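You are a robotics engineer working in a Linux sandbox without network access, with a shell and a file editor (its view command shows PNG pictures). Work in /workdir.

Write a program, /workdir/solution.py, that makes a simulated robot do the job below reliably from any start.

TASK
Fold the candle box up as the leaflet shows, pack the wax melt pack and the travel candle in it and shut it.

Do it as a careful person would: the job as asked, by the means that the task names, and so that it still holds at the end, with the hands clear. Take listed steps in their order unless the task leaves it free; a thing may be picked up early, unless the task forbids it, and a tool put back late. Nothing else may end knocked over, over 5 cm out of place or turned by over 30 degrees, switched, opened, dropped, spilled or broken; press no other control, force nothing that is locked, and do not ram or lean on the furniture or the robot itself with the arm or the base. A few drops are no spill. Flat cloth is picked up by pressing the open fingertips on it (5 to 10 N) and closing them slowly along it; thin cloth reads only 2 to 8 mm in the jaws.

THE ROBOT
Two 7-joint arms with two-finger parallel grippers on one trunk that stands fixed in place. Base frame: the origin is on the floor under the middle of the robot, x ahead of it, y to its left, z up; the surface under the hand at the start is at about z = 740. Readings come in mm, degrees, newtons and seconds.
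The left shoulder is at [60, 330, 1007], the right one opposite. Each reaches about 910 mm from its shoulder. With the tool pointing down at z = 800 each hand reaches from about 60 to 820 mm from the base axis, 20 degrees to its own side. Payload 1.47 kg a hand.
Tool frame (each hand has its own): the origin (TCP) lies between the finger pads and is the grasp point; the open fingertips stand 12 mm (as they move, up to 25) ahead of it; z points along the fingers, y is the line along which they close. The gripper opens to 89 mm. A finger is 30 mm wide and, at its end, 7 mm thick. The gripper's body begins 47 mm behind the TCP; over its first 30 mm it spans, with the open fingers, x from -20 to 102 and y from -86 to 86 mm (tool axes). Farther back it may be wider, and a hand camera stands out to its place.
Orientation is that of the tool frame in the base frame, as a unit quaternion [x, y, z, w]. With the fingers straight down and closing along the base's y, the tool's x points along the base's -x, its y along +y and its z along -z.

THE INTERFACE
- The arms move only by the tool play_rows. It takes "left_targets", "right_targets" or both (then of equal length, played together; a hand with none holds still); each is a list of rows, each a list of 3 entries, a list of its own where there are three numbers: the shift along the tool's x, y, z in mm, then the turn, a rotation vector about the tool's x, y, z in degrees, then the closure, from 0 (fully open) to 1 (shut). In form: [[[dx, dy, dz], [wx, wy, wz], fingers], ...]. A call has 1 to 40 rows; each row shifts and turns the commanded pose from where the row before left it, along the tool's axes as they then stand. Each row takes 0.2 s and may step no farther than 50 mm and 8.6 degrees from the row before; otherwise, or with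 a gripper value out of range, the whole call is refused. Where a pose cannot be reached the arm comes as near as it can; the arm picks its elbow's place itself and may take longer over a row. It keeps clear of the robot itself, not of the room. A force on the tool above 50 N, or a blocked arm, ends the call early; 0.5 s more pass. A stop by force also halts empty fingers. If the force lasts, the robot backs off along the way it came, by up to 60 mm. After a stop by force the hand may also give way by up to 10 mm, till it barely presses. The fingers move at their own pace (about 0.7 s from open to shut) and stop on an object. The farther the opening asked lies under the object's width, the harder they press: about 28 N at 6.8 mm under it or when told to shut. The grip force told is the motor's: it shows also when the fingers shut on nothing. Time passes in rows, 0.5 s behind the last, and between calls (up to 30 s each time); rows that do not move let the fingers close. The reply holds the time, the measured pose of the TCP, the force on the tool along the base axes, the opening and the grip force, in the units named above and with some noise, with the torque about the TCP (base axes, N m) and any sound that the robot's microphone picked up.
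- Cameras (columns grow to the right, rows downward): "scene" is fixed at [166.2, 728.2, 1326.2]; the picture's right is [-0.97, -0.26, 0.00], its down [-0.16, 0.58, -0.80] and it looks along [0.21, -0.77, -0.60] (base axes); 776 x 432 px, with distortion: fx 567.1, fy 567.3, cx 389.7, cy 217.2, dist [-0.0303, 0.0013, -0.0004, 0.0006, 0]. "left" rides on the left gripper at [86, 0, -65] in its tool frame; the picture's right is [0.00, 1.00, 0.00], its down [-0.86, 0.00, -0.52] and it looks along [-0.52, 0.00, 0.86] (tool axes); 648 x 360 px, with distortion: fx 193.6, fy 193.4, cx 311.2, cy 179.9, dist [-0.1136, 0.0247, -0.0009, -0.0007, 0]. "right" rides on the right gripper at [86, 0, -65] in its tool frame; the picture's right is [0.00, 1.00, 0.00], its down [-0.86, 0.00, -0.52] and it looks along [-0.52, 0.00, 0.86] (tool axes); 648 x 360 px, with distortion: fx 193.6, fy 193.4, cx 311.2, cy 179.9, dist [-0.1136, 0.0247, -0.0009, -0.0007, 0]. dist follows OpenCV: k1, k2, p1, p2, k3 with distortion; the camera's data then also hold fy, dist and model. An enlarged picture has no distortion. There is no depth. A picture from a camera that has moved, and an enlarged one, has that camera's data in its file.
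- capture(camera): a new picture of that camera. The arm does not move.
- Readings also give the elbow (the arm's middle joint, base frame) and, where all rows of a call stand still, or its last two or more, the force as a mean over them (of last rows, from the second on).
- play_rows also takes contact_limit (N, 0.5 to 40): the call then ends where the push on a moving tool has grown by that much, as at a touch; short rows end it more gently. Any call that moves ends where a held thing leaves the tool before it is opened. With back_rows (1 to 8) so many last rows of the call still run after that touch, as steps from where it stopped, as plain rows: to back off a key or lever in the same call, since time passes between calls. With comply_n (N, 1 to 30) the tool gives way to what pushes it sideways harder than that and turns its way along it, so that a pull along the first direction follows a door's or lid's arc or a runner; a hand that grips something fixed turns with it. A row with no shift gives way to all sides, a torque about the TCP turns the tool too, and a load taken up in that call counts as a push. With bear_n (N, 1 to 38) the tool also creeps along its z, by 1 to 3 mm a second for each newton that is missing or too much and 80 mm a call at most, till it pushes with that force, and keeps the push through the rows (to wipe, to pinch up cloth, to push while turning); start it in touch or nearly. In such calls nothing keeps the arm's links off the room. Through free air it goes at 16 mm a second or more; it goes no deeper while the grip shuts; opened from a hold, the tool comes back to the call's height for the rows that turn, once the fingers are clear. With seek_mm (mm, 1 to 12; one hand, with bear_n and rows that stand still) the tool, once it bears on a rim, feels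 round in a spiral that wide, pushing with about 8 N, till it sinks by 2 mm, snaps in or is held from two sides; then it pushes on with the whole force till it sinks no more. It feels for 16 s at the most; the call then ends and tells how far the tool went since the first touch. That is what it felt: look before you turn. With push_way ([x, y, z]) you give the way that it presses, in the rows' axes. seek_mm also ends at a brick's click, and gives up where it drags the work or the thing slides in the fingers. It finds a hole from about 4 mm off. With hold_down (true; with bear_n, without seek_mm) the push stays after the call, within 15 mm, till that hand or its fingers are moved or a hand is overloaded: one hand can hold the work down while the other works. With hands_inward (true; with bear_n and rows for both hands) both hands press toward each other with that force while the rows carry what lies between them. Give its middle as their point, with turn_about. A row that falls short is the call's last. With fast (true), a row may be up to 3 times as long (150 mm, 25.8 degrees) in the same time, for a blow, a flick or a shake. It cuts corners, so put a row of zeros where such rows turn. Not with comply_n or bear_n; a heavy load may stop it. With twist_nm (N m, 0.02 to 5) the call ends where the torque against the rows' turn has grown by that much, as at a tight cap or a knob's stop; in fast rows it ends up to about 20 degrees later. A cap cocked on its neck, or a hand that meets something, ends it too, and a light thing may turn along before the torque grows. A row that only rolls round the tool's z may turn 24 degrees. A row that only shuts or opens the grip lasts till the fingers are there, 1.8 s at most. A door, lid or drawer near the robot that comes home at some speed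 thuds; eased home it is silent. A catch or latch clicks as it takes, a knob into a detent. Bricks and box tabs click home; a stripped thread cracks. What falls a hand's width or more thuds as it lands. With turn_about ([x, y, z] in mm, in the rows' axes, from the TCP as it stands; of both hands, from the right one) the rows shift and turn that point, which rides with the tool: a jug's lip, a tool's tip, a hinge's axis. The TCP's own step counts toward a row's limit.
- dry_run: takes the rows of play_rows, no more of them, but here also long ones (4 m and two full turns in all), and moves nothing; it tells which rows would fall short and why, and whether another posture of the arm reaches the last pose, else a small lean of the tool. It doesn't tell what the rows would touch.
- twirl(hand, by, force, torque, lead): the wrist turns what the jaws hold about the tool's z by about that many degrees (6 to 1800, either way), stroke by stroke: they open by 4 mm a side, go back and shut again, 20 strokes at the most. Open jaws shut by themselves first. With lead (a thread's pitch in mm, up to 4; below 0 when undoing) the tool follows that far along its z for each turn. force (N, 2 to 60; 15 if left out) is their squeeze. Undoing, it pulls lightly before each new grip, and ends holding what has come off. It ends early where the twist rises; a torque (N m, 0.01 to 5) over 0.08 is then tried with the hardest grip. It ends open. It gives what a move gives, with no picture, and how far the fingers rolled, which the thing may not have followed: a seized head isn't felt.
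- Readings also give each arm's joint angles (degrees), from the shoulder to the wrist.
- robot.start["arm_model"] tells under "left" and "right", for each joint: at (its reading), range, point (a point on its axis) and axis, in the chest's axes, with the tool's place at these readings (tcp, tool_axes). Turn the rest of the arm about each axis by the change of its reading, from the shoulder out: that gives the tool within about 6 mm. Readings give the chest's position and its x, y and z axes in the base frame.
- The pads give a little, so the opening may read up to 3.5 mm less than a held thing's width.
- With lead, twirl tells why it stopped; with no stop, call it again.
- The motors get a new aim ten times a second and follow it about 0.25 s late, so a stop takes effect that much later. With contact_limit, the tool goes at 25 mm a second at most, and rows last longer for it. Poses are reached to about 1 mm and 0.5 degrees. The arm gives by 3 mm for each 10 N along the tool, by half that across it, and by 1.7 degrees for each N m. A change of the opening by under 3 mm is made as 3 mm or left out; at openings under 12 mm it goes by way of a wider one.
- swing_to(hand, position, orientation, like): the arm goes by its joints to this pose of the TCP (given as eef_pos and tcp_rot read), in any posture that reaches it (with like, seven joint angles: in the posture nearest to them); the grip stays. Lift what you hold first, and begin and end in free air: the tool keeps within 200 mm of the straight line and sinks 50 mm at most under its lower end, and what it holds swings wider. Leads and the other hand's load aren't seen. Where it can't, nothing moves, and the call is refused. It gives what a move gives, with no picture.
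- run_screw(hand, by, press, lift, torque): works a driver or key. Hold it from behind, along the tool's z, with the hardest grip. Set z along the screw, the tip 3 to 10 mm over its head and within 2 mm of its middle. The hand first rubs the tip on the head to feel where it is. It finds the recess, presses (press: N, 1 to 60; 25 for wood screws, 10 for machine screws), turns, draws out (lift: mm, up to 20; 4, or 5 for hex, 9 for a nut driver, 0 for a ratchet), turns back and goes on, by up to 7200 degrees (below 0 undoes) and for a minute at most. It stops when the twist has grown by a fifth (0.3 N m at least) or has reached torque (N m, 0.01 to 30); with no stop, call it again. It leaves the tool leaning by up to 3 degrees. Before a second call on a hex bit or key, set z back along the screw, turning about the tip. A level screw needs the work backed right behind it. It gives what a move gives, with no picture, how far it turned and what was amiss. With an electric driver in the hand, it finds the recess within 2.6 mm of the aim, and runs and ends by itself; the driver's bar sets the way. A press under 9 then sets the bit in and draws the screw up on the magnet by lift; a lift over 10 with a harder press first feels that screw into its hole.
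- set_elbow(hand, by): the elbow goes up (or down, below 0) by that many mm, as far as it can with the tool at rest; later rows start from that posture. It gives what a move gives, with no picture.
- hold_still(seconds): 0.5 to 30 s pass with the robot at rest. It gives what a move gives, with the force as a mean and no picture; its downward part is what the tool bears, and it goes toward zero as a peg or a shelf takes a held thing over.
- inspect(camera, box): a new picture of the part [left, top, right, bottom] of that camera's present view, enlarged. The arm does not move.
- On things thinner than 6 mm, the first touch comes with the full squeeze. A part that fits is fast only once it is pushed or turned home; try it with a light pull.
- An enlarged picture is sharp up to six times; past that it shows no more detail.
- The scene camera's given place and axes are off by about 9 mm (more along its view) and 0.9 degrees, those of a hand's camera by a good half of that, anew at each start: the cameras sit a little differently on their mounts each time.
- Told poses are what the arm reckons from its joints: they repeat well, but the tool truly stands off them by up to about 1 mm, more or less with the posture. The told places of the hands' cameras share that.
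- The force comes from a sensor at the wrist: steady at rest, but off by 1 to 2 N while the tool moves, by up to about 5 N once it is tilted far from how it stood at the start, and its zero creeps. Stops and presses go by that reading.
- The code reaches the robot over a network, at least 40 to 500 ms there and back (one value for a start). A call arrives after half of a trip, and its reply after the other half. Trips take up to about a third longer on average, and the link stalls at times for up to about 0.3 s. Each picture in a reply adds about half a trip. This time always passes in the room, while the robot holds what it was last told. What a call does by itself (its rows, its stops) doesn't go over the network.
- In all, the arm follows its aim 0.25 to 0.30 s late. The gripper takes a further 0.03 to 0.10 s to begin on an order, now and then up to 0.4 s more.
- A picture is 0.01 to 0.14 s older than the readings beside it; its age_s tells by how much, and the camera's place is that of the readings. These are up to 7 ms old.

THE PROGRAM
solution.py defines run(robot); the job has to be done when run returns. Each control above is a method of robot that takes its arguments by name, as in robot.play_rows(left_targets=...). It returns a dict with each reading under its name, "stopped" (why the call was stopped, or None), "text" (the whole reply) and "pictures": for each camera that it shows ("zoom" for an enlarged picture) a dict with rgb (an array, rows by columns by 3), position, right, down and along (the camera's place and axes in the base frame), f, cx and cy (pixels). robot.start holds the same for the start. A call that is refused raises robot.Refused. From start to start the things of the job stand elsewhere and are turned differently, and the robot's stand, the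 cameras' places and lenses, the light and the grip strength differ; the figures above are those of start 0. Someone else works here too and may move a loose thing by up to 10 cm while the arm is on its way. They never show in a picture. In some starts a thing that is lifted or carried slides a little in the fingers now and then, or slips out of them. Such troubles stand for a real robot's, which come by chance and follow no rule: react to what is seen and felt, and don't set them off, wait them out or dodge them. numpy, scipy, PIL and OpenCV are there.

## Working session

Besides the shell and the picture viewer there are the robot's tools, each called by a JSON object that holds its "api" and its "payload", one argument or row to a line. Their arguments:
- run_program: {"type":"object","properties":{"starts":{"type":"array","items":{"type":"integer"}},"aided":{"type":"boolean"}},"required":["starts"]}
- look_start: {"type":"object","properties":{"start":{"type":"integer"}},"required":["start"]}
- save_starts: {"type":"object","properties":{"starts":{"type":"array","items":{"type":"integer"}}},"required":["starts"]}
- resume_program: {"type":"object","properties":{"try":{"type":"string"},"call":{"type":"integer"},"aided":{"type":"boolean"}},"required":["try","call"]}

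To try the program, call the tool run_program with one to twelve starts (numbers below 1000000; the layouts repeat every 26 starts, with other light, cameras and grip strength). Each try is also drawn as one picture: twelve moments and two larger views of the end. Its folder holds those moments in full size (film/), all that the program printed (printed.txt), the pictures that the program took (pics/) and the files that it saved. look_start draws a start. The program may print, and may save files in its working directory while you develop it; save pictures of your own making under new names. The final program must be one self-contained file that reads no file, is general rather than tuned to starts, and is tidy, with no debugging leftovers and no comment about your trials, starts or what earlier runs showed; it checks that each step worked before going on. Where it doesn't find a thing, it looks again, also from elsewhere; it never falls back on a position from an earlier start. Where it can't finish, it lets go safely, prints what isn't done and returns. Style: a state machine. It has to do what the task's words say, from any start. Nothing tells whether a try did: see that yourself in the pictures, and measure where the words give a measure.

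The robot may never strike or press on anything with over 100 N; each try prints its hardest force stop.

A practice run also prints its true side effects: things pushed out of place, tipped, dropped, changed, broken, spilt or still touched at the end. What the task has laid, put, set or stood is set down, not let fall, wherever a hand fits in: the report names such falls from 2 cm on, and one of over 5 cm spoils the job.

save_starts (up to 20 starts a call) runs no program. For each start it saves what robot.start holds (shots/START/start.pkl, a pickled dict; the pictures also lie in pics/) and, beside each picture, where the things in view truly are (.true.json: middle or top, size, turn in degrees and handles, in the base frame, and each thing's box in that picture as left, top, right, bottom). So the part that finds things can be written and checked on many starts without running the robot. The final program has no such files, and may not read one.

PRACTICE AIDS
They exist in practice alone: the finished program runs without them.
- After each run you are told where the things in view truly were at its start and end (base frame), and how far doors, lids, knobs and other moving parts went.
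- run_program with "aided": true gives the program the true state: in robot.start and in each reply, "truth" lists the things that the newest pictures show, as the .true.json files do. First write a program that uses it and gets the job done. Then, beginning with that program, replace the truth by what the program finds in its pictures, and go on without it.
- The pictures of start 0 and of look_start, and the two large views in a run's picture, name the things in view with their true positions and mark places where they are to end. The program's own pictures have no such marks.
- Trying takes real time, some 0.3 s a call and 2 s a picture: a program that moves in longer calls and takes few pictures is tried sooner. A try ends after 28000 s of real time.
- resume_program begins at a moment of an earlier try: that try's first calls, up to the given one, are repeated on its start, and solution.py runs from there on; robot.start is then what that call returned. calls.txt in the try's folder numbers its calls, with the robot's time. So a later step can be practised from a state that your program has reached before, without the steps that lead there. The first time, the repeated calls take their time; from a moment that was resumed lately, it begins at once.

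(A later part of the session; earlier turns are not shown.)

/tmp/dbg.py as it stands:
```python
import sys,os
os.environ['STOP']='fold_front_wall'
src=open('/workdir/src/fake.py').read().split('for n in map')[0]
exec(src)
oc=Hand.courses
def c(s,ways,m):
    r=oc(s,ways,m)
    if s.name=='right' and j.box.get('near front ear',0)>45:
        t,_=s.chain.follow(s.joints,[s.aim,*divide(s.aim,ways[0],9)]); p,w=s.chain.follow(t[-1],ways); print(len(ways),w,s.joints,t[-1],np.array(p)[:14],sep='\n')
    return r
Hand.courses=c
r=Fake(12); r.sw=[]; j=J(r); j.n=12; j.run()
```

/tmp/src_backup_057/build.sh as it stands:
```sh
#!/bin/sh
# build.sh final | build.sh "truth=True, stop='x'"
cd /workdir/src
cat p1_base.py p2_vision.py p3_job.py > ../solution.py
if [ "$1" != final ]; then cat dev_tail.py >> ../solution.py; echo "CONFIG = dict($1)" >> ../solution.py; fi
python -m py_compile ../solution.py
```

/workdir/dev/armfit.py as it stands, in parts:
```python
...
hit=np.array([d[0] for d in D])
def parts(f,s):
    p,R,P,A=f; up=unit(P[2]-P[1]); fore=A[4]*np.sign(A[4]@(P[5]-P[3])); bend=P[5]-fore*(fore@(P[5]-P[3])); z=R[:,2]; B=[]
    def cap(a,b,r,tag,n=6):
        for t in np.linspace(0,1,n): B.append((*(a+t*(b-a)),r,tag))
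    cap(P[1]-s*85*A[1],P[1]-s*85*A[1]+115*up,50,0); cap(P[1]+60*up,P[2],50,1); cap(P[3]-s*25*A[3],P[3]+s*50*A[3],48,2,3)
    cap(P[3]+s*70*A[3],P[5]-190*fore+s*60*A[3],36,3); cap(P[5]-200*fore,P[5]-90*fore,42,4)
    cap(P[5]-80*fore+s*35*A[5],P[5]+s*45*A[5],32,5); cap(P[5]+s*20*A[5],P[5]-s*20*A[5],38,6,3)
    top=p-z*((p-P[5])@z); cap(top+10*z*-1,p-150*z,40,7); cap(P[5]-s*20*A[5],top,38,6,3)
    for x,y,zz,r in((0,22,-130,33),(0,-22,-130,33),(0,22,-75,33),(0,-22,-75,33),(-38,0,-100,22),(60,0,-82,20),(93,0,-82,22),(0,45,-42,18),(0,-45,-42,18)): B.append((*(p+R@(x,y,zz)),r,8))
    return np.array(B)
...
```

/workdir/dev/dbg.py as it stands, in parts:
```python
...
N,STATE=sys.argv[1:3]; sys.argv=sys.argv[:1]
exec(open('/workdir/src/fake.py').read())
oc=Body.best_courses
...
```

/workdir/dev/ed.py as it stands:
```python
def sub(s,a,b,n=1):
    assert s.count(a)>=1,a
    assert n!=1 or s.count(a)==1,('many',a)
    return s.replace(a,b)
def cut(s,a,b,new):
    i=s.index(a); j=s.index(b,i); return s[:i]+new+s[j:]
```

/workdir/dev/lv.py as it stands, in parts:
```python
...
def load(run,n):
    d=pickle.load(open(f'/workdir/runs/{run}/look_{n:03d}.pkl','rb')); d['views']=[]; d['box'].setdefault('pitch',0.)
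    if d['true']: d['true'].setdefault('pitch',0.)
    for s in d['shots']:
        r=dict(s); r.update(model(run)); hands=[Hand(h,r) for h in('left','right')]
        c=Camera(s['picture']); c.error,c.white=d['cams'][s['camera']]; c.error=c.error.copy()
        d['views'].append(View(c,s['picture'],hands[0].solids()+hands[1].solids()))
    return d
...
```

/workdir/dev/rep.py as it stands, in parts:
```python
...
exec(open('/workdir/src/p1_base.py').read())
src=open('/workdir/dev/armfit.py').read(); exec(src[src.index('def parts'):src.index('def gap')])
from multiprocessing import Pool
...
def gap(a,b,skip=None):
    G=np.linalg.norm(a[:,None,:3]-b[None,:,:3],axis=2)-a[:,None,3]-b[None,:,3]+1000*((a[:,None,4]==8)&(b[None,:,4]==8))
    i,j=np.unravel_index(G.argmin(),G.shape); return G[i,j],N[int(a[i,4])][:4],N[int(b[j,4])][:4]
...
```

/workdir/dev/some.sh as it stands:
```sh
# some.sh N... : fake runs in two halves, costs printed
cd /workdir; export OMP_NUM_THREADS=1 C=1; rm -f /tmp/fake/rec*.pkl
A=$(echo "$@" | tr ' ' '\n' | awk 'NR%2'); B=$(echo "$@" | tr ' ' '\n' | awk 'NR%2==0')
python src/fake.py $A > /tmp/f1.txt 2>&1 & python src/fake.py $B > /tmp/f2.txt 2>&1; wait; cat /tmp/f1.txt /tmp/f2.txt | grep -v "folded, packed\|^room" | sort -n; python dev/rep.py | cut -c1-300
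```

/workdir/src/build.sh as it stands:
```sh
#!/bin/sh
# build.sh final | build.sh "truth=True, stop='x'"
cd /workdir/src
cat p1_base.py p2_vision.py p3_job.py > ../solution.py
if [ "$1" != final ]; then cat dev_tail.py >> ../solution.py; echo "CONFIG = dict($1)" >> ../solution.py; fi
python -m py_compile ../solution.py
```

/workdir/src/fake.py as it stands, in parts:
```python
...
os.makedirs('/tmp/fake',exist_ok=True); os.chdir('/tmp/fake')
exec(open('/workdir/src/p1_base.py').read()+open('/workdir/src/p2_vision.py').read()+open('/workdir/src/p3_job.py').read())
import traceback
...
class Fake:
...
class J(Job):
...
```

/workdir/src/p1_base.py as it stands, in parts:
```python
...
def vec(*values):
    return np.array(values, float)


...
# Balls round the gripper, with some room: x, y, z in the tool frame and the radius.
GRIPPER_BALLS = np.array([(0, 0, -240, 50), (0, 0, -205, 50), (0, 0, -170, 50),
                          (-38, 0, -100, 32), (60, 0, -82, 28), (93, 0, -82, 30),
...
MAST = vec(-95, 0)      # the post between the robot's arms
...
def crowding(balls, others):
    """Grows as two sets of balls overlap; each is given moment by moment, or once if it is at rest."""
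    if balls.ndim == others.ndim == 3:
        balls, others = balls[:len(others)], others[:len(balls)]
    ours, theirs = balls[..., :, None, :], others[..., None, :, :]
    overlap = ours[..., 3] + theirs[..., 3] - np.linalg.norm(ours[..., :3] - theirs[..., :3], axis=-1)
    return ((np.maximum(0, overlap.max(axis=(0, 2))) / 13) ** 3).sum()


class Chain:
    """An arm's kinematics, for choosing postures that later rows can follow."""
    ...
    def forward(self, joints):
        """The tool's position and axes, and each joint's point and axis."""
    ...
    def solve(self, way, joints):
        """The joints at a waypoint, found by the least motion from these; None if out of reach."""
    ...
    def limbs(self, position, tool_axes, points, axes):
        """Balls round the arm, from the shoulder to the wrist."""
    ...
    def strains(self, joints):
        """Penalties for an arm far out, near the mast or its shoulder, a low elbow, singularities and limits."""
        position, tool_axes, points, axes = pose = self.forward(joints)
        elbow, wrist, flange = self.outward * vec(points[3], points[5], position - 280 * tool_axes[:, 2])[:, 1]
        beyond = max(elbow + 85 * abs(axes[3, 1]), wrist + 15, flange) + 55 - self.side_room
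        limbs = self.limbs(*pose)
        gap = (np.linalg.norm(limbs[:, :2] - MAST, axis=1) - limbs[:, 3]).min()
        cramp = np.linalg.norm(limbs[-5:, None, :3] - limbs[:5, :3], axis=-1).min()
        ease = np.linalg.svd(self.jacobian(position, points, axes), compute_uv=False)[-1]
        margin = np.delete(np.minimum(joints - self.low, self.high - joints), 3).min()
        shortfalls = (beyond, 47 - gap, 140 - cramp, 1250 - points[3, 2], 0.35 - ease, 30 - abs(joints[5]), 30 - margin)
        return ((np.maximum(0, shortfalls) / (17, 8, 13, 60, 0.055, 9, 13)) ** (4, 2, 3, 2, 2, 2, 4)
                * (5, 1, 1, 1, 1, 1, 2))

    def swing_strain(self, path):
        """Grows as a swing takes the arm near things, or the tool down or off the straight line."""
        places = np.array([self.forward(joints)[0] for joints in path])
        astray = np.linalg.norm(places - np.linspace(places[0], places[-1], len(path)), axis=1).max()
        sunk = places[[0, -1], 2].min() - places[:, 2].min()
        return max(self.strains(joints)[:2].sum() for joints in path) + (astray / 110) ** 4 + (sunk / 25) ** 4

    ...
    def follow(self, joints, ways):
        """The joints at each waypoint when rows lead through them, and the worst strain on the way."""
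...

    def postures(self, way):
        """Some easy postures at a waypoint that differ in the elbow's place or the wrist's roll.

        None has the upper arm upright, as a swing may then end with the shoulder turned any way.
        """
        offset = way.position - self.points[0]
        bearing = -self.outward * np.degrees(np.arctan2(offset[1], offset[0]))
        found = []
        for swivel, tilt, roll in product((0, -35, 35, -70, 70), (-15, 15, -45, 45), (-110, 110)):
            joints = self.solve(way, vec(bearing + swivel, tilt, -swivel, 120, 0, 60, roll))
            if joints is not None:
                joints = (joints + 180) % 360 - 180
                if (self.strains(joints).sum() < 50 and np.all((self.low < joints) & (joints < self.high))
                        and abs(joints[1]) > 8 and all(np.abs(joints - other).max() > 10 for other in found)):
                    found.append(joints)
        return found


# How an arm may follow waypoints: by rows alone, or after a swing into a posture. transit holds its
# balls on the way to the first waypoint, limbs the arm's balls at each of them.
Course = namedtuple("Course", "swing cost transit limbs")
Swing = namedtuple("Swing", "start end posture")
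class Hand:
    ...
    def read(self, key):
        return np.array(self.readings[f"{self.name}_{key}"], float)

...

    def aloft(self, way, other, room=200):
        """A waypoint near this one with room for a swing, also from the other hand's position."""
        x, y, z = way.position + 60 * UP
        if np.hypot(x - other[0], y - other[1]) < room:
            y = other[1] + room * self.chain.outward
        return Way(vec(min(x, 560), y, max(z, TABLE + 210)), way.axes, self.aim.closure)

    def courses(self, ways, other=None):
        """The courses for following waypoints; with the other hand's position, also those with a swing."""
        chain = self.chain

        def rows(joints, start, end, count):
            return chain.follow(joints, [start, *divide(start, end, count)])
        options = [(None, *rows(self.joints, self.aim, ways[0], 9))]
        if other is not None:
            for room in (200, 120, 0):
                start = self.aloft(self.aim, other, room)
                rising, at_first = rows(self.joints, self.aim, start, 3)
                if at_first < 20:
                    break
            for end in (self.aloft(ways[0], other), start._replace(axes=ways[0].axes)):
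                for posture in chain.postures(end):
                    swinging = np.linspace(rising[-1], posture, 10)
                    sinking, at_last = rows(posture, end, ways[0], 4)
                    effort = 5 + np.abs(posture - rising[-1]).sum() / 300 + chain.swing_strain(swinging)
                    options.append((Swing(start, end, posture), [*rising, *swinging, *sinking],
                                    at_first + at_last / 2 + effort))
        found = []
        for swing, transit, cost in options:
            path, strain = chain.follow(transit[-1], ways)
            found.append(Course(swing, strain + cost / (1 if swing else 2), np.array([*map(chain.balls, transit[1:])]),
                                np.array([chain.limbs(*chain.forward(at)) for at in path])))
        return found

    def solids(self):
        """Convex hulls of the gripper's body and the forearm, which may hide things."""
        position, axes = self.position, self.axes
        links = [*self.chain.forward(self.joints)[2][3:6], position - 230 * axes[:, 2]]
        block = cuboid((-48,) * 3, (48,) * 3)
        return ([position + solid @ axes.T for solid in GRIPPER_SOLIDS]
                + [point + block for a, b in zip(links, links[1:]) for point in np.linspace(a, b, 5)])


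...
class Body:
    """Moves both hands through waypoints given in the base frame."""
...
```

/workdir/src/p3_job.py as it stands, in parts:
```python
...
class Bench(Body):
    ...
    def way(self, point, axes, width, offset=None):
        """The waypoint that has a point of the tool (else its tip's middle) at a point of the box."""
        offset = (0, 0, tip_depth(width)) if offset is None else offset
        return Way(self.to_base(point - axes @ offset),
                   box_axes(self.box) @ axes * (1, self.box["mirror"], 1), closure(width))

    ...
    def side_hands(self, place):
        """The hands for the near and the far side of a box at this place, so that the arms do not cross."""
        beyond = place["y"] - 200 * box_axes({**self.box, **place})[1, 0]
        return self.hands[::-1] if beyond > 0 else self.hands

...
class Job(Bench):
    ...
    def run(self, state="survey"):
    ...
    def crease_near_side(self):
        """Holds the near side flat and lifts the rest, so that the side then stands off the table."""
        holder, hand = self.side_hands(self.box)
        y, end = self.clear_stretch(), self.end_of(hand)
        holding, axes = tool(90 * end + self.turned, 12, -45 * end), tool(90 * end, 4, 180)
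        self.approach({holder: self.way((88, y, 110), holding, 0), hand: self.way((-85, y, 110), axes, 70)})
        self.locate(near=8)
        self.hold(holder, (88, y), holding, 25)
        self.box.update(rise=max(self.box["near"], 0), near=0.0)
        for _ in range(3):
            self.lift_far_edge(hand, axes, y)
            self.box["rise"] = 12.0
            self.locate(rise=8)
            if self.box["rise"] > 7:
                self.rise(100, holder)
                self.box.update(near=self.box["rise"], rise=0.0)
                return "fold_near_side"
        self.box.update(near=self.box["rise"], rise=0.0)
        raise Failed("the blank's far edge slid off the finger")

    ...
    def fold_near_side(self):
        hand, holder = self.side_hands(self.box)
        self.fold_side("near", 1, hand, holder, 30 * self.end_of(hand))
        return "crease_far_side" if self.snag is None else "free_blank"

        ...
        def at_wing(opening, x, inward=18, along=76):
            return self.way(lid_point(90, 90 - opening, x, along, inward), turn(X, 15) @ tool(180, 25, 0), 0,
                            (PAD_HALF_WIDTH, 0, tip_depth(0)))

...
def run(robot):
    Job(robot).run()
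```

```bash
cd /workdir; ls runs | tail -42 | tr '\n' ' '; cat src/dev_tail.py | sed -n 1,110p
```

```text
069_start52 069_start53 069_start54 069_start56 069_start59 069_start60 069_start62 069_start63 069_start64 069_start65 069_start72 069_start77 070_start103 070_start54 070_start56 070_start77 070_start80 070_start82 071_start103 071_start54 071_start56 071_start77 071_start78 071_start80 071_start82 071_start86 072_start162 072_start163 072_start164 072_start165 072_start166 072_start167 072_start169 072_start170 072_start171 072_start172 072_start173 072_start174 073_start166 073_start167 073_start174 074_start167 

# ============================================================================ DEV HARNESS
import pickle, time, os, traceback
np.set_printoptions(precision=1, suppress=True, linewidth=250)
SHORT = {'left side':'LS','right side':'RS','left front ear':'LFE','right front ear':'RFE','left back ear':'LBE','right back ear':'RBE','front wall':'FW','wall top':'WT','inner wall':'IW','back wall':'BW','lid':'LID','left lid wing':'LW','right lid wing':'RW','lid flap':'FL'}
def hinge_of(name, m):
    near, far = ('right', 'left') if m > 0 else ('left', 'right')
    n = name.replace(near, 'near').replace(far, 'far').replace(' side', '').replace('lid wing', 'wing').replace('lid flap', 'flap')
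    return {'front wall': 'front', 'wall top': 'top', 'inner wall': 'inner', 'back wall': 'back'}.get(n, n)
_fit_box = fit_box; FITS = []
def fit_box(*a, **k):
    FITS.append(_fit_box(*a, **k)); return FITS[-1]
class Dev(Job):
    last = property(lambda s: max(FITS, key=lambda f: np.divide(*f.agreement.sum(axis=0) + (0, 30))))
    TRUTH = False; STOP = None
    def __init__(s, robot):
        s.lines = []; s.n = 0; s.truth = {}; s.shown = {}; s.state = '-'; s.t0 = time.time(); s.shots = []; s.nlook = 0
        for t in robot.start.get('truth') or []: s.truth[t['name']] = t
        Job.__init__(s, robot)
    def log(s, *a):
        s.lines.append(re.sub(r'\. ', ' ', re.sub(r'\[ +', '[', re.sub(r' +', ' ', ' '.join(str(x) for x in a)))).replace('.]', ']'))
        open('log.txt', 'w').write('\n'.join(s.lines) + '\n')
    def call(s, control, **k):
        s.n += 1
        q0 = s.readings.get(str(k.get('hand')) + '_joint angles')
        try: r = Job.call(s, control, **k)
        except Failed as e: s.log('#%d' % s.n, control, 'REFUSED', e); s.n -= 1; raise
        s.cur = {t['name']: t for t in r.get('truth') or []}; s.truth.update(s.cur)
        if control == 'capture':
            s.shots.append({a: b for a, b in s.readings.items() if a not in ('pictures', 'arm_model')} | {'picture': r['pictures'][k['camera']], 'camera': k['camera']})
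            return r
        out = []
        for name, v in s.cur.items():
            if 'now' in v and name[11:] in SHORT:
                key = SHORT[name[11:]]
                if abs(v['now'] - s.shown.get(key, 0)) >= 1.5: out.append('%s=%.0f' % (key, v['now'])); s.shown[key] = v['now']
        fs = bs = ''
        for name in ('yellow t-shirt', 'towel', 'box leaflet', 'wax melt pack', 'travel candle'):
            if name in s.cur:
                c = vec(*s.cur[name]['centre'])
                if np.abs(c - s.shown.setdefault('_' + name, c)).max() > 3: out.append('%s%s' % (name[-6:], c.round().astype(int))); s.shown['_' + name] = c
        tee = s.cur.get('yellow t-shirt')
        if tee and 'own_corners' in tee:
            c = np.array(tee['own_corners'], float); c0 = s.shown.setdefault('_c0', c); d = np.linalg.norm(c - c0, axis=1)
            if np.abs(d - s.shown.setdefault('_cd', d)).max() > 5: out.append('tee%s' % d.round().astype(int)); s.shown['_cd'] = d
        if 'mirror' in s.box:
            b = s.cur.get('candle box')
            if b:
                v = np.r_[s.to_box(vec(*b['centre'])) - (0, 0, 1.3), (b['yaw'] - s.box['yaw'] + 180) % 360 - 180, b['tilt']]
                if np.abs(v).max() > 1.6: bs = 'box%s' % v.round().astype(int)
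            for h in (s.front, s.rear):
                if np.linalg.norm(h.force) > 1.5: fs += ' %s%s@%s' % ('F' if h is s.front else 'K', s.push(h), s.tip(h).round().astype(int))
                if 1 < h.width < 12 or (h.width > 12 and h.read('gripper_force') > 3): fs += ' w%.1f' % h.width
        for h in s.hands:
            mg = np.minimum(h.joints - h.chain.low, h.chain.high - h.joints)
            if (mg.min() < 8 or abs(h.joints[5]) < 15) and (h.name + '_targets' in k): fs += ' %sq%s' % (h.name[0], h.joints.round().astype(int))
        extra = [l[:330 if 'short' in l else 130] for l in r['text'].split('\n') if any(w in l for w in ('leant', 'sound', 'heard', 'click', 'short', 'stopped', 'itself'))]
        if any('short' in e for e in extra): extra.append('qL%s qR%s' % (s.left.joints, s.right.joints))
        h = s.right
        if control != 'hold_still' and ('right_targets' in k or k.get('hand') == 'right'):
            _, _, P, A = h.chain.forward(h.joints); m = -P[3, 1] + 85 * abs(A[3, 1]) + 55 - h.chain.side_room
            if m > 15 or any('leant' in e for e in extra): extra.append('WALL+%.0f %s' % (m, h.joints.round()))
        if control == 'swing_to' and (r['stopped'] or np.abs(vec(*k['like']) - r[k['hand'] + '_joint angles']).max() > 12): extra.append('%s -> %s at %s' % (q0, vec(*k['like']), r[k['hand'] + '_joint angles']))
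        who = ''.join('F' if h is s.front else 'K' for h in s.hands if h.name + '_targets' in k or k.get('hand') == h.name)
        what = {'play_rows': 'bear' if 'bear_n' in k else '', 'hold_still': 'wait', 'swing_to': 'swing'}[control]
        line = [f for f in traceback.extract_stack() if f.name in STATES or f.name in ('fold_side', 'fold_ears', 'pack', 'lift_far_edge', 'let_go')]
        s.log('#%d t%.0f' % (s.n, r['t']), 'L%d' % line[-1].lineno if line else '', who + what, fs, ' '.join(out), bs, '; '.join(extra))
        return r
    def true_box(s):
        t = s.truth; c = t.get('candle box')
        if not c: return None
        b = dict(s.box); m = b.get('mirror', 1)
        for name, v in t.items():
            if 'now' in v and name[11:] in SHORT: b[hinge_of(name[11:], m)] = v['now']
        yaw, o = c['yaw'], vec(*c['centre'][:2]); P, Q = [(0, 0)], [o]
        L = {'left side': (-69, 0), 'right side': (69, 0), 'front wall': (0, -64), 'back wall': (0, 64)}
        if abs(b['back']) < 4 and abs(b['lid']) < 4: L.update({'lid': (0, 103), 'lid flap': (0, 221)})
        for k, p in L.items():
            if 'candle box ' + k in s.fresh: P.append(p); Q.append(s.fresh['candle box ' + k]['pivot'][:2])
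        b['rise'] = 0.
        if s.state == 'crease_near_side' and c['tilt'] > 0:
            b['rise'] = float(np.degrees(np.arcsin((c['centre'][2] - 741.3) / 69))); b['near'] = 0.
        P, Q = np.array(P, float), np.array(Q, float); P[:, 0] = m * 69 + (P[:, 0] - m * 69) * cosd(b['rise'])
        if len(P) >= 4:
            H = (P - P.mean(0)).T @ (Q - Q.mean(0)); yaw = np.degrees(np.arctan2(H[0, 1] - H[1, 0], H[0, 0] + H[1, 1]))
        o = Q.mean(0) - turn(UP, yaw)[:2, :2] @ P.mean(0)
        b.update(x=o[0], y=o[1], yaw=yaw); return b
    def look(s, *hands):
        s.shots = []; before = dict(s.box); views = Job.look(s, *hands); s.fresh = {}
        for shot in s.shots: s.fresh.update({t['name']: t for t in shot.get('truth') or []})
        s.nlook += 1
        pickle.dump(dict(shots=s.shots, state=s.state, box=before, loose=getattr(s, 'loose', None), forms=list(getattr(s, 'forms', ())), true=s.true_box(), truth=s.truth, call=s.n,
                         cams={h.name: (c.error.copy(), c.white) for h, c in s.cameras.items()}), open('look_%03d.pkl' % s.nlook, 'wb'))
        return views
    def compare(s, tag, keys=()):
        t = s.true_box()
        if t is None: return s.log(tag, vec(s.box['x'], s.box['y'], s.box['yaw']), {k: round(s.box[k]) for k in keys})
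        d = box_axes(s.box).T @ (s.box['x'] - t['x'], s.box['y'] - t['y'], 0)
        s.log(tag, vec(d[0], d[1], (s.box['yaw'] - t['yaw'] + 180) % 360 - 180), ' '.join('%s %.0f/%.0f' % (k, s.box[k], t[k]) for k in keys))
    def locate(s, *forms, **loose):
        s.loose = loose; s.forms = forms; FITS.clear()
        if not s.TRUTH:
            try: views = Job.locate(s, *forms, **loose)
            except Failed: s.log('  loc%d %.2f' % (s.nlook, np.divide(*s.last.agreement.sum(0)))); raise
            finally: s.loose = None
            s.compare('  loc%d %.2f' % (s.nlook, np.divide(*s.last.agreement.sum(0))), [*loose, *(k for k in ('near wing', 'flap', 'inner') if forms and k in forms[0])]); return views
        prior = dict(s.box); s.step_back, keep = (lambda: (_ for _ in ()).throw(Failed('unsure'))), s.step_back
        got = []; s.look = lambda *h: got.append(Dev.look(s, *h)) or got[-1]
        try: Job.locate(s, *forms, **loose); s.compare('  shadow%d' % s.nlook, loose)
```

```bash
cd /workdir; sed -n 110,160p src/dev_tail.py | cut -c1-260; cat dev/brief.sh
```

```text
        try: Job.locate(s, *forms, **loose); s.compare('  shadow%d' % s.nlook, loose)
        except Failed: s.log('  shadow%d unsure' % s.nlook)
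        del s.look, s.step_back; s.loose = None
        t = s.true_box(); s.box = prior; s.box.update({k: t[k] for k in ('x', 'y', 'yaw', *loose, *(forms[0] if forms else ()))})
        return got[-1]
    def calibrate(s, views):
        ok = Job.calibrate(s, views); s.compare('calib %s' % ok); s.log(*(c.error for c in s.cameras.values()))
        tp = pickle.load(open('/workdir/dev/trueposes.pkl', 'rb')); s.layout = min(range(26), key=lambda n: np.linalg.norm(np.subtract(tp[n][0][:2], (s.box['x'], s.box['y']))) + abs((tp[n][1] - s.box['yaw'] + 180) % 360 - 180)); s.log('layout', s.layout); retu
    def seek(s, item, *hands):
        Job.seek(s, item, *hands); p = s.places[item.name]; t = s.truth.get(item.name)
        if t: s.log('  seek', item.name, vec(p['x'] - t['centre'][0], p['y'] - t['centre'][1], (p['yaw'] - t['yaw'] + 90) % 180 - 90))
    def save(s):
        pickle.dump(dict(box=s.box, items=s.places, packed=s.packed, edge=s.edge, snag=s.snag, cloths=s.cloths, region=s.region, room=s.right.chain.side_room, model={k: s.robot.start.get(k) for k in ('arm_model',)},
                         cams={h.name: (c.error, c.white) for h, c in s.cameras.items()}, joints={h.name: h.joints for h in s.hands}, aims={h.name: tuple(h.aim) for h in s.hands}, state=s.state, n=s.n, truth=s.truth, shown=s.shown), open('state_%03d.pkl' % s.n
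    def restore(s, d):
        s.box, s.edge, s.cloths, s.region, s.right.chain.side_room, s.n = d['box'], d['edge'], d.get('cloths') or (d['middle'] - 262, d['middle'] + 262), d['region'], d['room'], d['n']
        s.box.setdefault('pitch', 0.); s.snag = d.get('snag')
        s.places, s.packed = d['items'], d.get('packed', {'pack_candle': [WAX.name], 'tuck_wings': [WAX.name, CANDLE.name]}.get(d['state'], []))
        s.front, s.rear = s.hands[::s.box['mirror']]; s.truth = d['truth'] | s.truth; s.shown = d['shown']; s.saved = d['cams']
        if not CONFIG.get('foreign'):
            for h in s.hands: h.aim = Way(*d['aims'][h.name])
    def view(s, hand, picture):
        if hand not in s.cameras and hasattr(s, 'saved'):
            c = s.cameras[hand] = Camera(picture); c.error, c.white = s.saved[hand.name]
        return Job.view(s, hand, picture)
STATES = [k for k, f in vars(Job).items() if callable(f) and f.__code__.co_argcount == 1 and k not in ('run', 'packing_step', 'free_place', 'in_the_way')]
def wrap(name):
    def f(s):
        if s.STOP == name: s.log('STOP'); s.state = name; s.save(); return 'done'
        s.state = name; s.log('==', name, '#%d t%.0f real%.0f' % (s.n, s.readings['t'], time.time() - s.t0), '' if s.snag is None else s.snag); s.save()
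        fault = CONFIG.get('inject', {}).get(getattr(s, 'layout', None))
        if fault == 'flap_out' and name == 'tuck_flap' and not hasattr(s, 'faulted'):
            s.faulted = True; at = lambda z: s.way((0, -33, z), tool(180), 0); s.script = []
            s.move(s.front, at(130), at(95)); s.move(s.front, at(52), step=4); s.wait(5); s.rise(130, s.front); return 'check_lid'
        try: return getattr(Job, name)(s)
        except Failed as e: s.log('FAILED', e); raise
    return f
for _k in STATES: setattr(Dev, _k, wrap(_k))
def run(robot):
    Dev.TRUTH, Dev.STOP, Dev.TRIES = CONFIG.get('truth', False), CONFIG.get('stop'), CONFIG.get('tries', 3)
    state = 'survey'
    if 'resume' in CONFIG:
        d = pickle.load(open(CONFIG['resume'], 'rb')); robot.start.update(d['model']); state = CONFIG.get('state', d['state'])
    s = Dev(robot); s.log('wall clock', time.strftime('%H:%M:%S', time.gmtime()))
    if 'resume' in CONFIG: s.restore(d)
    try: s.run(state)
    except Exception: s.log(traceback.format_exc()); raise
    finally: s.log('end real%.0f' % (time.time() - s.t0), time.strftime('%H:%M:%S', time.gmtime()), 'edge', s.edge, s.cloths, {k: round(v) for k, v in s.shown.items() if k[0] != '_'})
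# brief.sh RUN : states, failures, ends
for d in /workdir/runs/$1_*; do echo "$(basename $d): $(grep -E '^==|FAILED|^end|Error|wall clock' $d/log.txt | sed -E 's/^== //; s/ t[0-9]+ real[0-9]+//; s/^end (real[0-9]+).*/\1/; s/fold_//; s/crease_/c_/; s/_side//' | tr '\n' ' ' | cut -c1-${2:-900})"; done
```

```bash
cd /workdir; cat > /tmp/x.py <<'E'
import sys,os
N=int(sys.argv[1]); sys.argv=sys.argv[:1]
exec(open('/workdir/src/fake.py').read())
src=open('/workdir/dev/armfit.py').read(); exec(src[src.index('def parts'):src.index('def gap')].replace("N='","NN='"))
oc=Body.best_courses
def bc(self,hand,ahead,free):
    if self.robot.rec and self.robot.rec[-1][0]=='fold_near_side' and hand is self.side_hands(self.box)[0] and not free:
        ah=list(takewhile(lambda m: hand.name not in m.approaching,ahead)); ways=[m.ways[hand.name] for m in ah]; ch=hand.chain; found=[]
        for j1,tilt,j3,roll in product(range(-120,121,30),(-60,-20,20),(-100,-50,0,50,100),(-110,110)):
            q=ch.solve(ways[0],vec(j1,tilt,j3,120,0,60,roll))
            if q is None: continue
            q=(q+180)%360-180
            if np.all((ch.low<q)&(q<ch.high)) and all(np.abs(q-o).max()>14 for o in found): found.append(q)
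        out=[]
        for q in found:
            path,c=ch.follow(q,ways); S=np.max([ch.strains(p) for p in path],axis=0)
            g=min((np.linalg.norm(P[:,:2]-MAST,axis=1)-P[:,3]).min()-25 for P in(parts(ch.forward(p),ch.outward) for p in path[::3]))
            out.append((c,str(q),str(S),round(g)))
        for o in sorted(out)[:12]: print('%.0f'%o[0],*o[1:])
    return oc(self,hand,ahead,free)
Body.best_courses=bc
os.environ['STOP']='crease_far_side'
r=Fake(N); r.sw=[]; j=J(r); j.n=N%26; j.rng=np.random.default_rng(N); j.noise=N>=26; j.run()
E
export OMP_NUM_THREADS=1; python /tmp/x.py 33; python - <<'E'
import pickle,glob,numpy as np
for r in('069_start52','069_start59'):
    for f in sorted(glob.glob(f'/workdir/runs/{r}/look_*.pkl')):
        d=pickle.load(open(f,'rb'))
        if d['state']=='fold_near_side': print(r,np.round(d['shots'][0]['right_joint angles']),np.round(d['shots'][0]['right_eef_pos']))
E
```

```text
1 [-12.  37.  98. 140. -78.  67.  28.] [0. 0. 0. 0. 1. 0. 0.] 125
2 [-145.  -38. -113.  122.  105.  -68. -140.] [0. 0. 0. 1. 0. 0. 0.] 62
2 [ 48.  -4.  30. 144. -47.  34.  11.] [0. 0. 0. 0. 2. 0. 0.] 125
3 [ -8.  58. 100. 140. -89.  86.  30.] [0. 0. 0. 3. 0. 0. 0.] 125
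3 [ 69.  -3.   8. 144. -49.  35.  12.] [0. 0. 0. 0. 3. 0. 0.] 125
5 [  61.   22.   35.  119.  122.  -52. -151.] [0. 0. 0. 0. 4. 0. 0.] 64
6 [ 31.  -5.  46. 144. -45.  33.   9.] [0. 0. 0. 0. 6. 0. 0.] 125
6 [-148.    5. -135.  144.  -45.   33.    9.] [0. 0. 0. 0. 5. 0. 1.] 125
7 [ 99.  -3. -21. 143. -51.  36.  13.] [0. 0. 0. 0. 6. 1. 0.] 125
8 [-75.   4. 153. 143. -52.  36.  13.] [0. 0. 0. 0. 6. 1. 0.] 125
8 [ -4. -31.  85. 147.   9.  24. -31.] [0. 0. 0. 0. 1. 7. 0.] 54
9 [ -6. -39.  88. 146.  26.  26. -43.] [0. 2. 0. 0. 1. 6. 0.] 33
The box is folded, packed and shut.
069_start52 [-11. -47.  91. 140.  32.  34. -39.] [213.  90. 867.]
069_start52 [-11. -47.  91. 140.  32.  34. -39.] [213.  90. 867.]
069_start52 [-19. -35.  97. 141.  14.  26. -27.] [233.  93. 850.]
069_start59 [ -8. -43.  90. 144.  31.  29. -45.] [212.  85. 868.]
069_start59 [ -8. -43.  90. 144.  31.  29. -45.] [211.  86. 868.]
069_start59 [-16. -37.  96. 144.  24.  22. -41.] [231.  91. 851.]
```

```bash
cd /workdir; cp src/p1_base.py dev/p1_before_075b.py; cat > /tmp/e.py <<'E'
exec(open('/workdir/dev/ed.py').read())
p='/workdir/src/p1_base.py'; s=open(p).read()
s=cut(s,'    def postures(','# How an arm may','''    def postures(self, way):
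        """Some easy postures at a waypoint that differ in the elbow's place or the wrist's roll."""
        offset = way.position - self.points[0]
        bearing = -self.outward * np.degrees(np.arctan2(offset[1], offset[0]))
        found = []
        for swivel, tilt, roll in product((0, -35, 35, -70, 70, -95, 95), (-15, 15, -45, 45), (-110, 110)):
            joints = self.solve(way, vec(bearing + swivel, tilt, -swivel, 120, 0, 60, roll))
            if joints is not None:
                joints = (joints + 180) % 360 - 180
                if self.strains(joints).sum() < 50 and all(np.abs(joints - other).max() > 12 for other in found):
                    found.append(joints)
        return found

    def ends_a_swing(self, joints):
        """With the upper arm upright, a swing might end with the shoulder turned any way."""
        return abs(joints[1]) > 8 and np.all((self.low < joints) & (joints < self.high))


''')
s=cut(s,'''        options = [(None, *rows(self.joints, self.aim, ways[0], 9))]''','    def solids','''
        def onward(joints):
            path, strain = chain.follow(joints, ways)
            return strain, np.array([chain.limbs(*chain.forward(at)) for at in path])

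        def course(swing, transit, cost, strain, limbs):
            return Course(swing, cost + strain, np.array([*map(chain.balls, transit[1:])]), limbs)
        direct, cost = rows(self.joints, self.aim, ways[0], 9)
        found = [course(None, direct, cost / 2, *onward(direct[-1]))]
        if other is None:
            return found
        for room in (200, 120, 0):
            start = self.aloft(self.aim, other, room)
            rising, at_first = rows(self.joints, self.aim, start, 3)
            if at_first < 20:
                break
        for posture in chain.postures(ways[0]):
            rest = onward(posture)
            for end in (self.aloft(ways[0], other), start._replace(axes=ways[0].axes)):
                backward, at_last = rows(posture, ways[0], end, 4)
                if chain.ends_a_swing(backward[-1]):
                    swinging = np.linspace(rising[-1], backward[-1], 10)
                    effort = 5 + np.abs(backward[-1] - rising[-1]).sum() / 300 + chain.swing_strain(swinging)
                    found.append(course(Swing(start, end, backward[-1]), [*rising, *swinging, *backward[::-1]],
                                        at_first + at_last / 2 + effort, *rest))
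        return found

''')
s=sub(s,"** (4, 2, 3, 2, 2, 2, 4)","** (4, 3, 3, 2, 2, 2, 4)")
s=sub(s,"(17, 8, 13, 60, 0.055, 9, 13)","(17, 11, 13, 60, 0.055, 9, 13)")
open(p,'w').write(s)
E
python /tmp/e.py; time STOP=fold_front_ears sh dev/some.sh 32 48 50 31 36 45 33 26 43 47 35 34
```

```text
26 cnL7 cnR7* fnL11 fnR46 cfL16* cfR11 ffL1 ffR1
31 cnL9 cnR9* fnL42 fnR40* ffL53* ffR56* cfL19 cfR19* ffL8 ffR9
32 cnR9 cnL8* fnR7 fnL7 cfR11* cfL5 ffR8 ffL10
33 cnL14* cnR8* fnL11 fnR12 cfL11* cfR6 ffL3 ffR3
34 cnR8 cnL9* fnR9 fnL15* cfR15* cfL9 ffR15 ffL17
35 cnR8 cnL9* fnR14 fnL27* cfR14* cfL9 ffR11 ffL14
36 cnL17* cnR11* fnL19 fnR19 cfL15 cfR15 ffL3 ffR3
43 cnL7 cnR27* fnL12 fnR12* cfL16* cfR7 ffL12 ffR13
45 cnL19 cnR20* fnL26 fnR26 cfL20* cfR15 ffL5 ffR6
47 cnR9 cnL10* fnR10 fnL14* cfL26* cfR15* ffL18 ffR19*
48 cnR14 cnL14* fnR30 fnL31* cfL24 cfR18* ffL18* ffR7
50 cnR20 cnL22* fnR27 fnL27 cfL34* cfR24 ffL32 ffR35
survey wall 2 17#31(:-837) 17#47(:-837)
crease_near_side gap 1 2#43(fore-flan:281)
fold_near_side lim 1 9#35(L4:426)
fold_near_side j4 1 8#35(L:426)
fold_near_side mast 1 1#26(R:429)
fold_near_side gap 1 12#43(elbo-flan:428)
crease_far_side gap 1 17#36(link-flan:391)
fold_far_side lim 2 9#50(L1:426) 11#34(L1:428)
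fold_far_side gap 1 8#48(elbo-flan:426)
COSTS 18746#32(survey R) 8472#47(survey R) 6292#34(survey R) 1099#31(survey R) 142#35(survey R) 65#35(survey L)
12 t 162.1 swings 3.1666666666666665
real	1m33.820s
user	2m49.816s
sys	0m0.169s
```

```bash
cd /workdir; sed -i 's|overlap.max(axis=(0, 2))) / 13) \*\* 3).sum()|overlap.max(axis=(0, 2))) / 13) ** 4).sum()|' src/p1_base.py; export OMP_NUM_THREADS=1; (STOP=crease_far_side K=6 python dev/dbg.py 26 fold_near_side > /tmp/a.txt 2>&1 & STOP=fold_near_side K=4 python dev/dbg.py 43 crease_near_side >/tmp/b.txt 2>&1; wait); tail -9 /tmp/a.txt; tail -11 /tmp/b.txt;  python /tmp/x.py 26 | head -8
```

```text
                                                                                                   ~~~~~^^
  File "<string>", line 1105, in run
  File "<string>", line 1120, in rehearse
  File "<string>", line 462, in effort
  File "/workdir/dev/dbg.py", line 8, in bc
    if self.robot.where()[0]==STATE:
       ~~~~~~~~~~~~~~~~^^
  File "<string>", line 21, in where
IndexError: list index out of range
  File "/workdir/dev/dbg.py", line 21, in <module>
    n=int(N); r=Fake(n); r.sw=[]; j=J(r); j.n=n%26; j.rng=np.random.default_rng(n); j.noise=n>=26; j.run()
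                                                                                                   ~~~~~^^
  File "<string>", line 1105, in run
  File "<string>", line 1120, in rehearse
  File "<string>", line 462, in effort
  File "/workdir/dev/dbg.py", line 8, in bc
    if self.robot.where()[0]==STATE:
       ~~~~~~~~~~~~~~~~^^
  File "<string>", line 21, in where
IndexError: list index out of range
1 [ 41.   0.  38. 139. -47.  40.  17.] [0. 0. 0. 0. 1. 0. 0.] 132
1 [ 62.   0.  17. 139. -47.  40.  17.] [0. 0. 0. 0. 1. 0. 0.] 132
2 [ 78.   0.   1. 139. -47.  40.  17.] [0. 0. 0. 0. 2. 0. 0.] 132
2 [-145.   -1. -136.  139.  -47.   40.   17.] [0. 0. 0. 0. 2. 0. 0.] 132
2 [ -3.  54.  97. 135. -85.  85.  35.] [0. 0. 0. 2. 0. 0. 0.] 132
3 [ -6.  30.  92. 136. -72.  65.  31.] [0. 0. 0. 0. 3. 0. 0.] 132
4 [103.   0. -24. 139. -47.  40.  17.] [0. 0. 0. 0. 3. 0. 0.] 132
4 [ 27.   1.  52. 139. -47.  40.  17.] [0. 0. 0. 0. 4. 0. 0.] 132
```

```bash
cd /workdir; sed -i "s|    if self.robot.where()\[0\]==STATE:|    if STATE in [f.name for f in traceback.extract_stack()]:|" dev/dbg.py; export OMP_NUM_THREADS=1; (STOP=crease_far_side K=6 python dev/dbg.py 26 fold_near_side > /tmp/a.txt 2>&1 & STOP=fold_near_side K=4 python dev/dbg.py 43 crease_near_side >/tmp/b.txt 2>&1; wait); cat /tmp/a.txt /tmp/b.txt | cut -c1-150
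```

```text
left [370. 124. 864.] now [ 14.  -5.  12. 134.   4.  54. 122.] box 329 137 -171
  11 - [ 16.  -1.  13. 135.  11.  58. 121.] strain [0. 0. 0. 0. 0. 0. 0.] grip 0 their 11 limbs 0
  16 S [ 15.  -1.  14. 135.  11.  58. 121.] strain [0. 0. 0. 0. 0. 0. 0.] grip 0 their 11 limbs 0
  16 S [ 15.  -1.  14. 135.  11.  58. 121.] strain [0. 0. 0. 0. 0. 0. 0.] grip 0 their 11 limbs 0
  16 S [ 31.  -1.  -2. 135.  11.  58. 121.] strain [0. 0. 0. 0. 0. 0. 0.] grip 0 their 11 limbs 0
  16 S [ 31.  -1.  -2. 135.  11.  58. 121.] strain [0. 0. 0. 0. 0. 0. 0.] grip 0 their 11 limbs 0
  16 S [ -6.  -1.  34. 135.  12.  59. 121.] strain [0. 0. 0. 0. 0. 0. 0.] grip 0 their 11 limbs 0
right [216.  89. 867.] now [-36. -27. 106. 133.  42.  34. -58.] box 329 137 -171
  46 - [-11. -44.  91. 141.  29.  32. -38.] strain [ 0. 31.  0.  1.  0.  2.  0.] grip 0 their 0 limbs 0
  165 S [-11. -45.  91. 140.  31.  33. -39.] strain [ 0. 40.  0.  1.  0.  2.  0.] grip 0 their 0 limbs 0
  489 S [-11. -37.  91. 142.  16.  30. -29.] strain [0. 5. 0. 0. 0. 3. 0.] grip 0 their 0 limbs 0
  578 S [-11. -45.  91. 140.  30.  33. -39.] strain [ 0. 38.  0.  1.  0.  2.  0.] grip 0 their 0 limbs 0
  1542 S [-11. -37.  91. 142.  16.  30. -29.] strain [0. 4. 0. 0. 0. 3. 0.] grip 0 their 0 limbs 0
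  2520 S [-11. -23.  89. 142. -10.  29. -10.] strain [0. 0. 0. 0. 5. 4. 0.] grip 0 their 0 limbs 0
The box is folded, packed and shut.
left [579.  50. 869.] now [ 60.   3. -43. 126.   2.  52. 105.] box 496 76 166
  8 - [ 54.  36. -34.  89.  22.  66.  91.] strain [0. 0. 0. 1. 1. 0. 0.] grip 5 their 1 limbs 0
right [405.  90. 874.] now [ 46.  14. -13. 111.   4.  55. 121.] box 496 76 166
  38 S [-61. -40. 105. 117.  49.  49. -56.] strain [0. 0. 0. 1. 0. 0. 0.] grip 0 their 15 limbs 1
  39 S [-63. -37. 108. 117.  44.  46. -53.] strain [0. 0. 0. 1. 0. 0. 0.] grip 0 their 15 limbs 1
  39 S [ 12.  18.  42. 119. -26.  39.  -6.] strain [0. 0. 0. 0. 0. 0. 0.] grip 0 their 15 limbs 0
  39 S [ -2.  24.  57. 118. -37.  43.   2.] strain [0. 0. 0. 0. 0. 0. 0.] grip 0 their 15 limbs 1
The box is folded, packed and shut.
```

```bash
cd /workdir; time timeout 570 sh dev/some.sh $(seq 52 69) | grep -v "^[0-9]* cn"
```

```text
survey wall 3 12#56(:-837) 13#63(:-837) 17#57(:-837)
crease_near_side gap 1 2#69(fore-flan:281)
fold_near_side mast 2 -1#52(R:430) 9#59(R:430)
fold_near_side gap 1 12#69(elbo-flan:428)
crease_far_side lim 1 9#57(R1:376)
fold_front_ears lim 2 7#52(L4:463) 11#59(L4:463)
fold_front_ears j4 1 6#52(L:463)
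fold_front_wall lim 3 10#58(R4:535) 10#69(R7:537) 11#60(R4:535)
fold_front_wall j4 1 9#58(R:535)
fold_front_wall gap 5 15#54(grip-link:543) 17#67(link-grip:542) 18#55(link-grip:542) 19#56(grip-link:542) 21#58(link-grip:543)
fold_front_wall wall 1 8#56(:498)
check_front_wall wall 1 13#53(:549)
crease_lid wall 1 -2#53(:590)
pack_wax lim 1 8#54(R7:719)
tuck_wings lim 5 5#66(L4:802) 7#62(L4:802) 11#52(L4:795) 11#59(L4:795) 11#64(L4:795)
tuck_wings j4 2 4#66(L:802) 6#62(L:802)
tuck_wings self 6 11#69(Llink:802) 17#53(Llink:802) 23#63(Llink:795) 24#54(Rlink:795) 24#57(Llink:795)
COSTS 18746#58(survey R) 6292#60(survey R) 1299#63(survey R) 1099#57(survey R) 961#54(survey R) 335#55(survey R) 177#56(fold_front_wall R) 148#57(fold_front_ears L) 142#61(survey R) 125#52(fold_near_side R) 117#53(crease_lid R) 92#57(fold_front_ears R)
18 t 683.5333333333341 swings 12.277777777777779
real	4m21.954s
user	8m35.206s
sys	0m1.019s
```

```bash
cd /workdir; cat > dev/trace.py <<'E'
"trace.py N STATE [every] : rows of a fake record with gap and wall room"
import sys; N,STATE=int(sys.argv[1]),sys.argv[2]; EV=int(sys.argv[3]) if len(sys.argv)>3 else 2
src=open('/workdir/dev/rep.py').read(); exec(src[:src.index('def one')].replace("N=","NN=")); N0=int(sys.argv[1])
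d=pickle.load(open(f'/tmp/fake/rec{N0}.pkl','rb')); st=pickle.load(open(f'/workdir/shots/{N0%26}/start.pkl','rb')); ch=[Chain(st,h) for h in('left','right')]
lo,hi=map(int,sys.argv[4:6]) if len(sys.argv)>5 else (0,9999)
for i,(state,line,ql,qr,wl,wr) in enumerate([r for r in d['rec'] if r[0]==STATE and lo<=abs(r[1])<=hi][::EV]):
    F=[c.forward(q) for c,q in zip(ch,(ql,qr))]; g=gap(parts(F[0],1),parts(F[1],-1)); pp,RR,P,A=F[1]
    w=551-d['middle']-(max(-P[3,1]+85*abs(A[3,1]),-P[5,1]+15,-(pp-280*RR[:,2])[1])+55)
    print(line,F[0][0].round().astype(int),ql.round().astype(int),F[1][0].round().astype(int),qr.round().astype(int),'g%.0f w%.0f'%(g[0],w))
E
python dev/trace.py 69 crease_near_side 3 281 281 | tr -s ' '; echo; python dev/trace.py 53 crease_lid 5 580 592| tr -s ' ' | cut -d']' -f3-5;  grep -n "" src/p3_job.py | sed -n '585,592p;795p;802p' | cut -c1-150
```

```text
281 [517 159 892] [ 60 12 -42 119 10 54 100] [496 -45 900] [ 46 14 -13 111 4 55 121] g110 w110
281 [579 49 869] [ 53 36 -33 89 21 66 91] [496 -45 900] [ 46 14 -13 111 4 55 121] g15 w110
281 [579 49 869] [ 53 36 -33 89 21 66 91] [ 496 -151 960] [ 40 1 -18 117 0 62 112] g112 w48
-281 [579 49 869] [ 53 36 -33 89 21 66 91] [ 489 -140 1007] [ 14 -7 7 120 10 60 60] g117 w34
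-281 [579 49 869] [ 53 36 -33 89 21 66 91] [ 485 -134 1034] [-13 -15 31 123 20 58 7] g99 w57
-281 [579 49 869] [ 53 36 -33 89 21 66 91] [ 489 -136 1010] [-40 -22 56 126 30 56 -46] g71 w113
281 [579 49 869] [ 53 36 -33 89 21 66 91] [ 483 -116 948] [-56 -29 76 128 39 53 -77] g56 w169
281 [579 49 869] [ 53 36 -33 89 21 66 91] [444 -13 911] [-57 -33 90 126 44 49 -67] g52 w207
281 [579 49 869] [ 53 36 -33 89 21 66 91] [405 90 874] [-61 -41 105 117 49 49 -56] g2 w260

 [375 -35 952] [-61 20 110 125 -21 63 150] g131 w4
 [362 -41 930] [-48 8 94 122 -8 68 140] g127 w53
 [371 -42 949] [-28 -9 69 122 8 67 127] g131 w95
 [ 377 -165 1001] [-18 -30 38 133 19 73 100] g261 w92
585:        def take(way_at):
586:            """Pinches a panel, coming from beyond its edge; way_at takes the opening and the distance."""
587:            self.move(rear, way_at(60, 10), step=20)
588:            self.move(rear, *[way_at(0, 0)] * 3)
589:            self.check_pinch(rear)
590:        self.approach({rear: self.way((0, 260, 240), tool(90), 60)})
591:        self.approach({front: wall(34, 0, 110)})
592:        self.locate(**{key: 12 for key in ("back", "near wing", "far wing", "flap") if self.box[key] > 3})
795:        self.move(front, at_wing(52, 105), at_wing(52, 94), at_wing(52, 83))
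802:        self.move(front, at_wing(26, 110), at_wing(26, 110, -70, 130))
```

```bash
cd /workdir; cat > /tmp/e.py <<'E'
exec(open('/workdir/dev/ed.py').read())
p='/workdir/src/p1_base.py'; s=open(p).read()
s=sub(s,"(0, 0, -240, 50), (0, 0, -205, 50), (0, 0, -170, 50)","(0, 0, -255, 50), (0, 0, -215, 50), (0, 0, -175, 50)")
s=sub(s,'''            path, strain = chain.follow(joints, ways)
            return strain, np.array([chain.limbs(*chain.forward(at)) for at in path])''','''            path, strain = chain.follow(joints, [*ways, self.aloft(ways[-1])])
            return strain, np.array([chain.limbs(*chain.forward(at)) for at in path[:-1]])''')
s=sub(s,'''    def aloft(self, way, other, room=200):''','''    def aloft(self, way, other=(0, 0), room=0):''')
s=sub(s,"self.aloft(ways[0], other),","self.aloft(ways[0], other, 200),")
open(p,'w').write(s)
p='/workdir/src/p3_job.py'; s=open(p).read()
s=sub(s,"at_wing(52, 105), at_wing(52, 94), at_wing(52, 83)","at_wing(52, 100), at_wing(52, 94), at_wing(52, 83)")
s=sub(s,"at_wing(26, 110), at_wing(26, 110, -70, 130)","at_wing(26, 92), at_wing(26, 92, -70, 130)")
open(p,'w').write(s)
E
python /tmp/e.py; time timeout 570 sh dev/some.sh $(seq 52 69) | grep -v "^[0-9]* cn"
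```

```text
survey wall 3 12#56(:-837) 13#63(:-837) 17#57(:-837)
fold_near_side mast 2 -1#52(R:430) 9#59(R:430)
crease_far_side lim 1 9#57(R1:376)
fold_front_ears lim 2 7#52(L4:463) 11#59(L4:463)
fold_front_ears j4 1 6#52(L:463)
fold_front_wall lim 1 11#60(R4:535)
fold_front_wall gap 5 15#54(grip-link:543) 17#67(link-grip:542) 18#55(link-grip:542) 19#56(grip-link:542) 21#58(link-grip:543)
crease_lid wall 1 18#53(:600)
pack_wax lim 1 8#54(R7:719)
tuck_wings lim 1 11#52(L4:795)
tuck_wings self 6 13#62(Llink:795) 16#69(Llink:795) 22#53(Llink:802) 25#63(Llink:795) 26#54(Rlink:795)
COSTS 18785#58(survey R) 6306#60(survey R) 1299#63(survey R) 1099#57(survey R) 961#54(survey R) 335#55(survey R) 252#61(survey R) 178#61(survey L) 125#52(fold_near_side R) 119#57(fold_front_ears R) 83#58(survey R) 80#61(survey R)
18 t 689.233333333334 swings 13.055555555555555
real	4m26.792s
user	8m47.803s
sys	0m1.006s
```

```bash
cd /workdir; sh src/build.sh "truth=False, tries=2"; (nohup sh dev/some.sh $(seq 70 103) > /tmp/bg.txt 2>&1 &)
```

```text
(no output)
```

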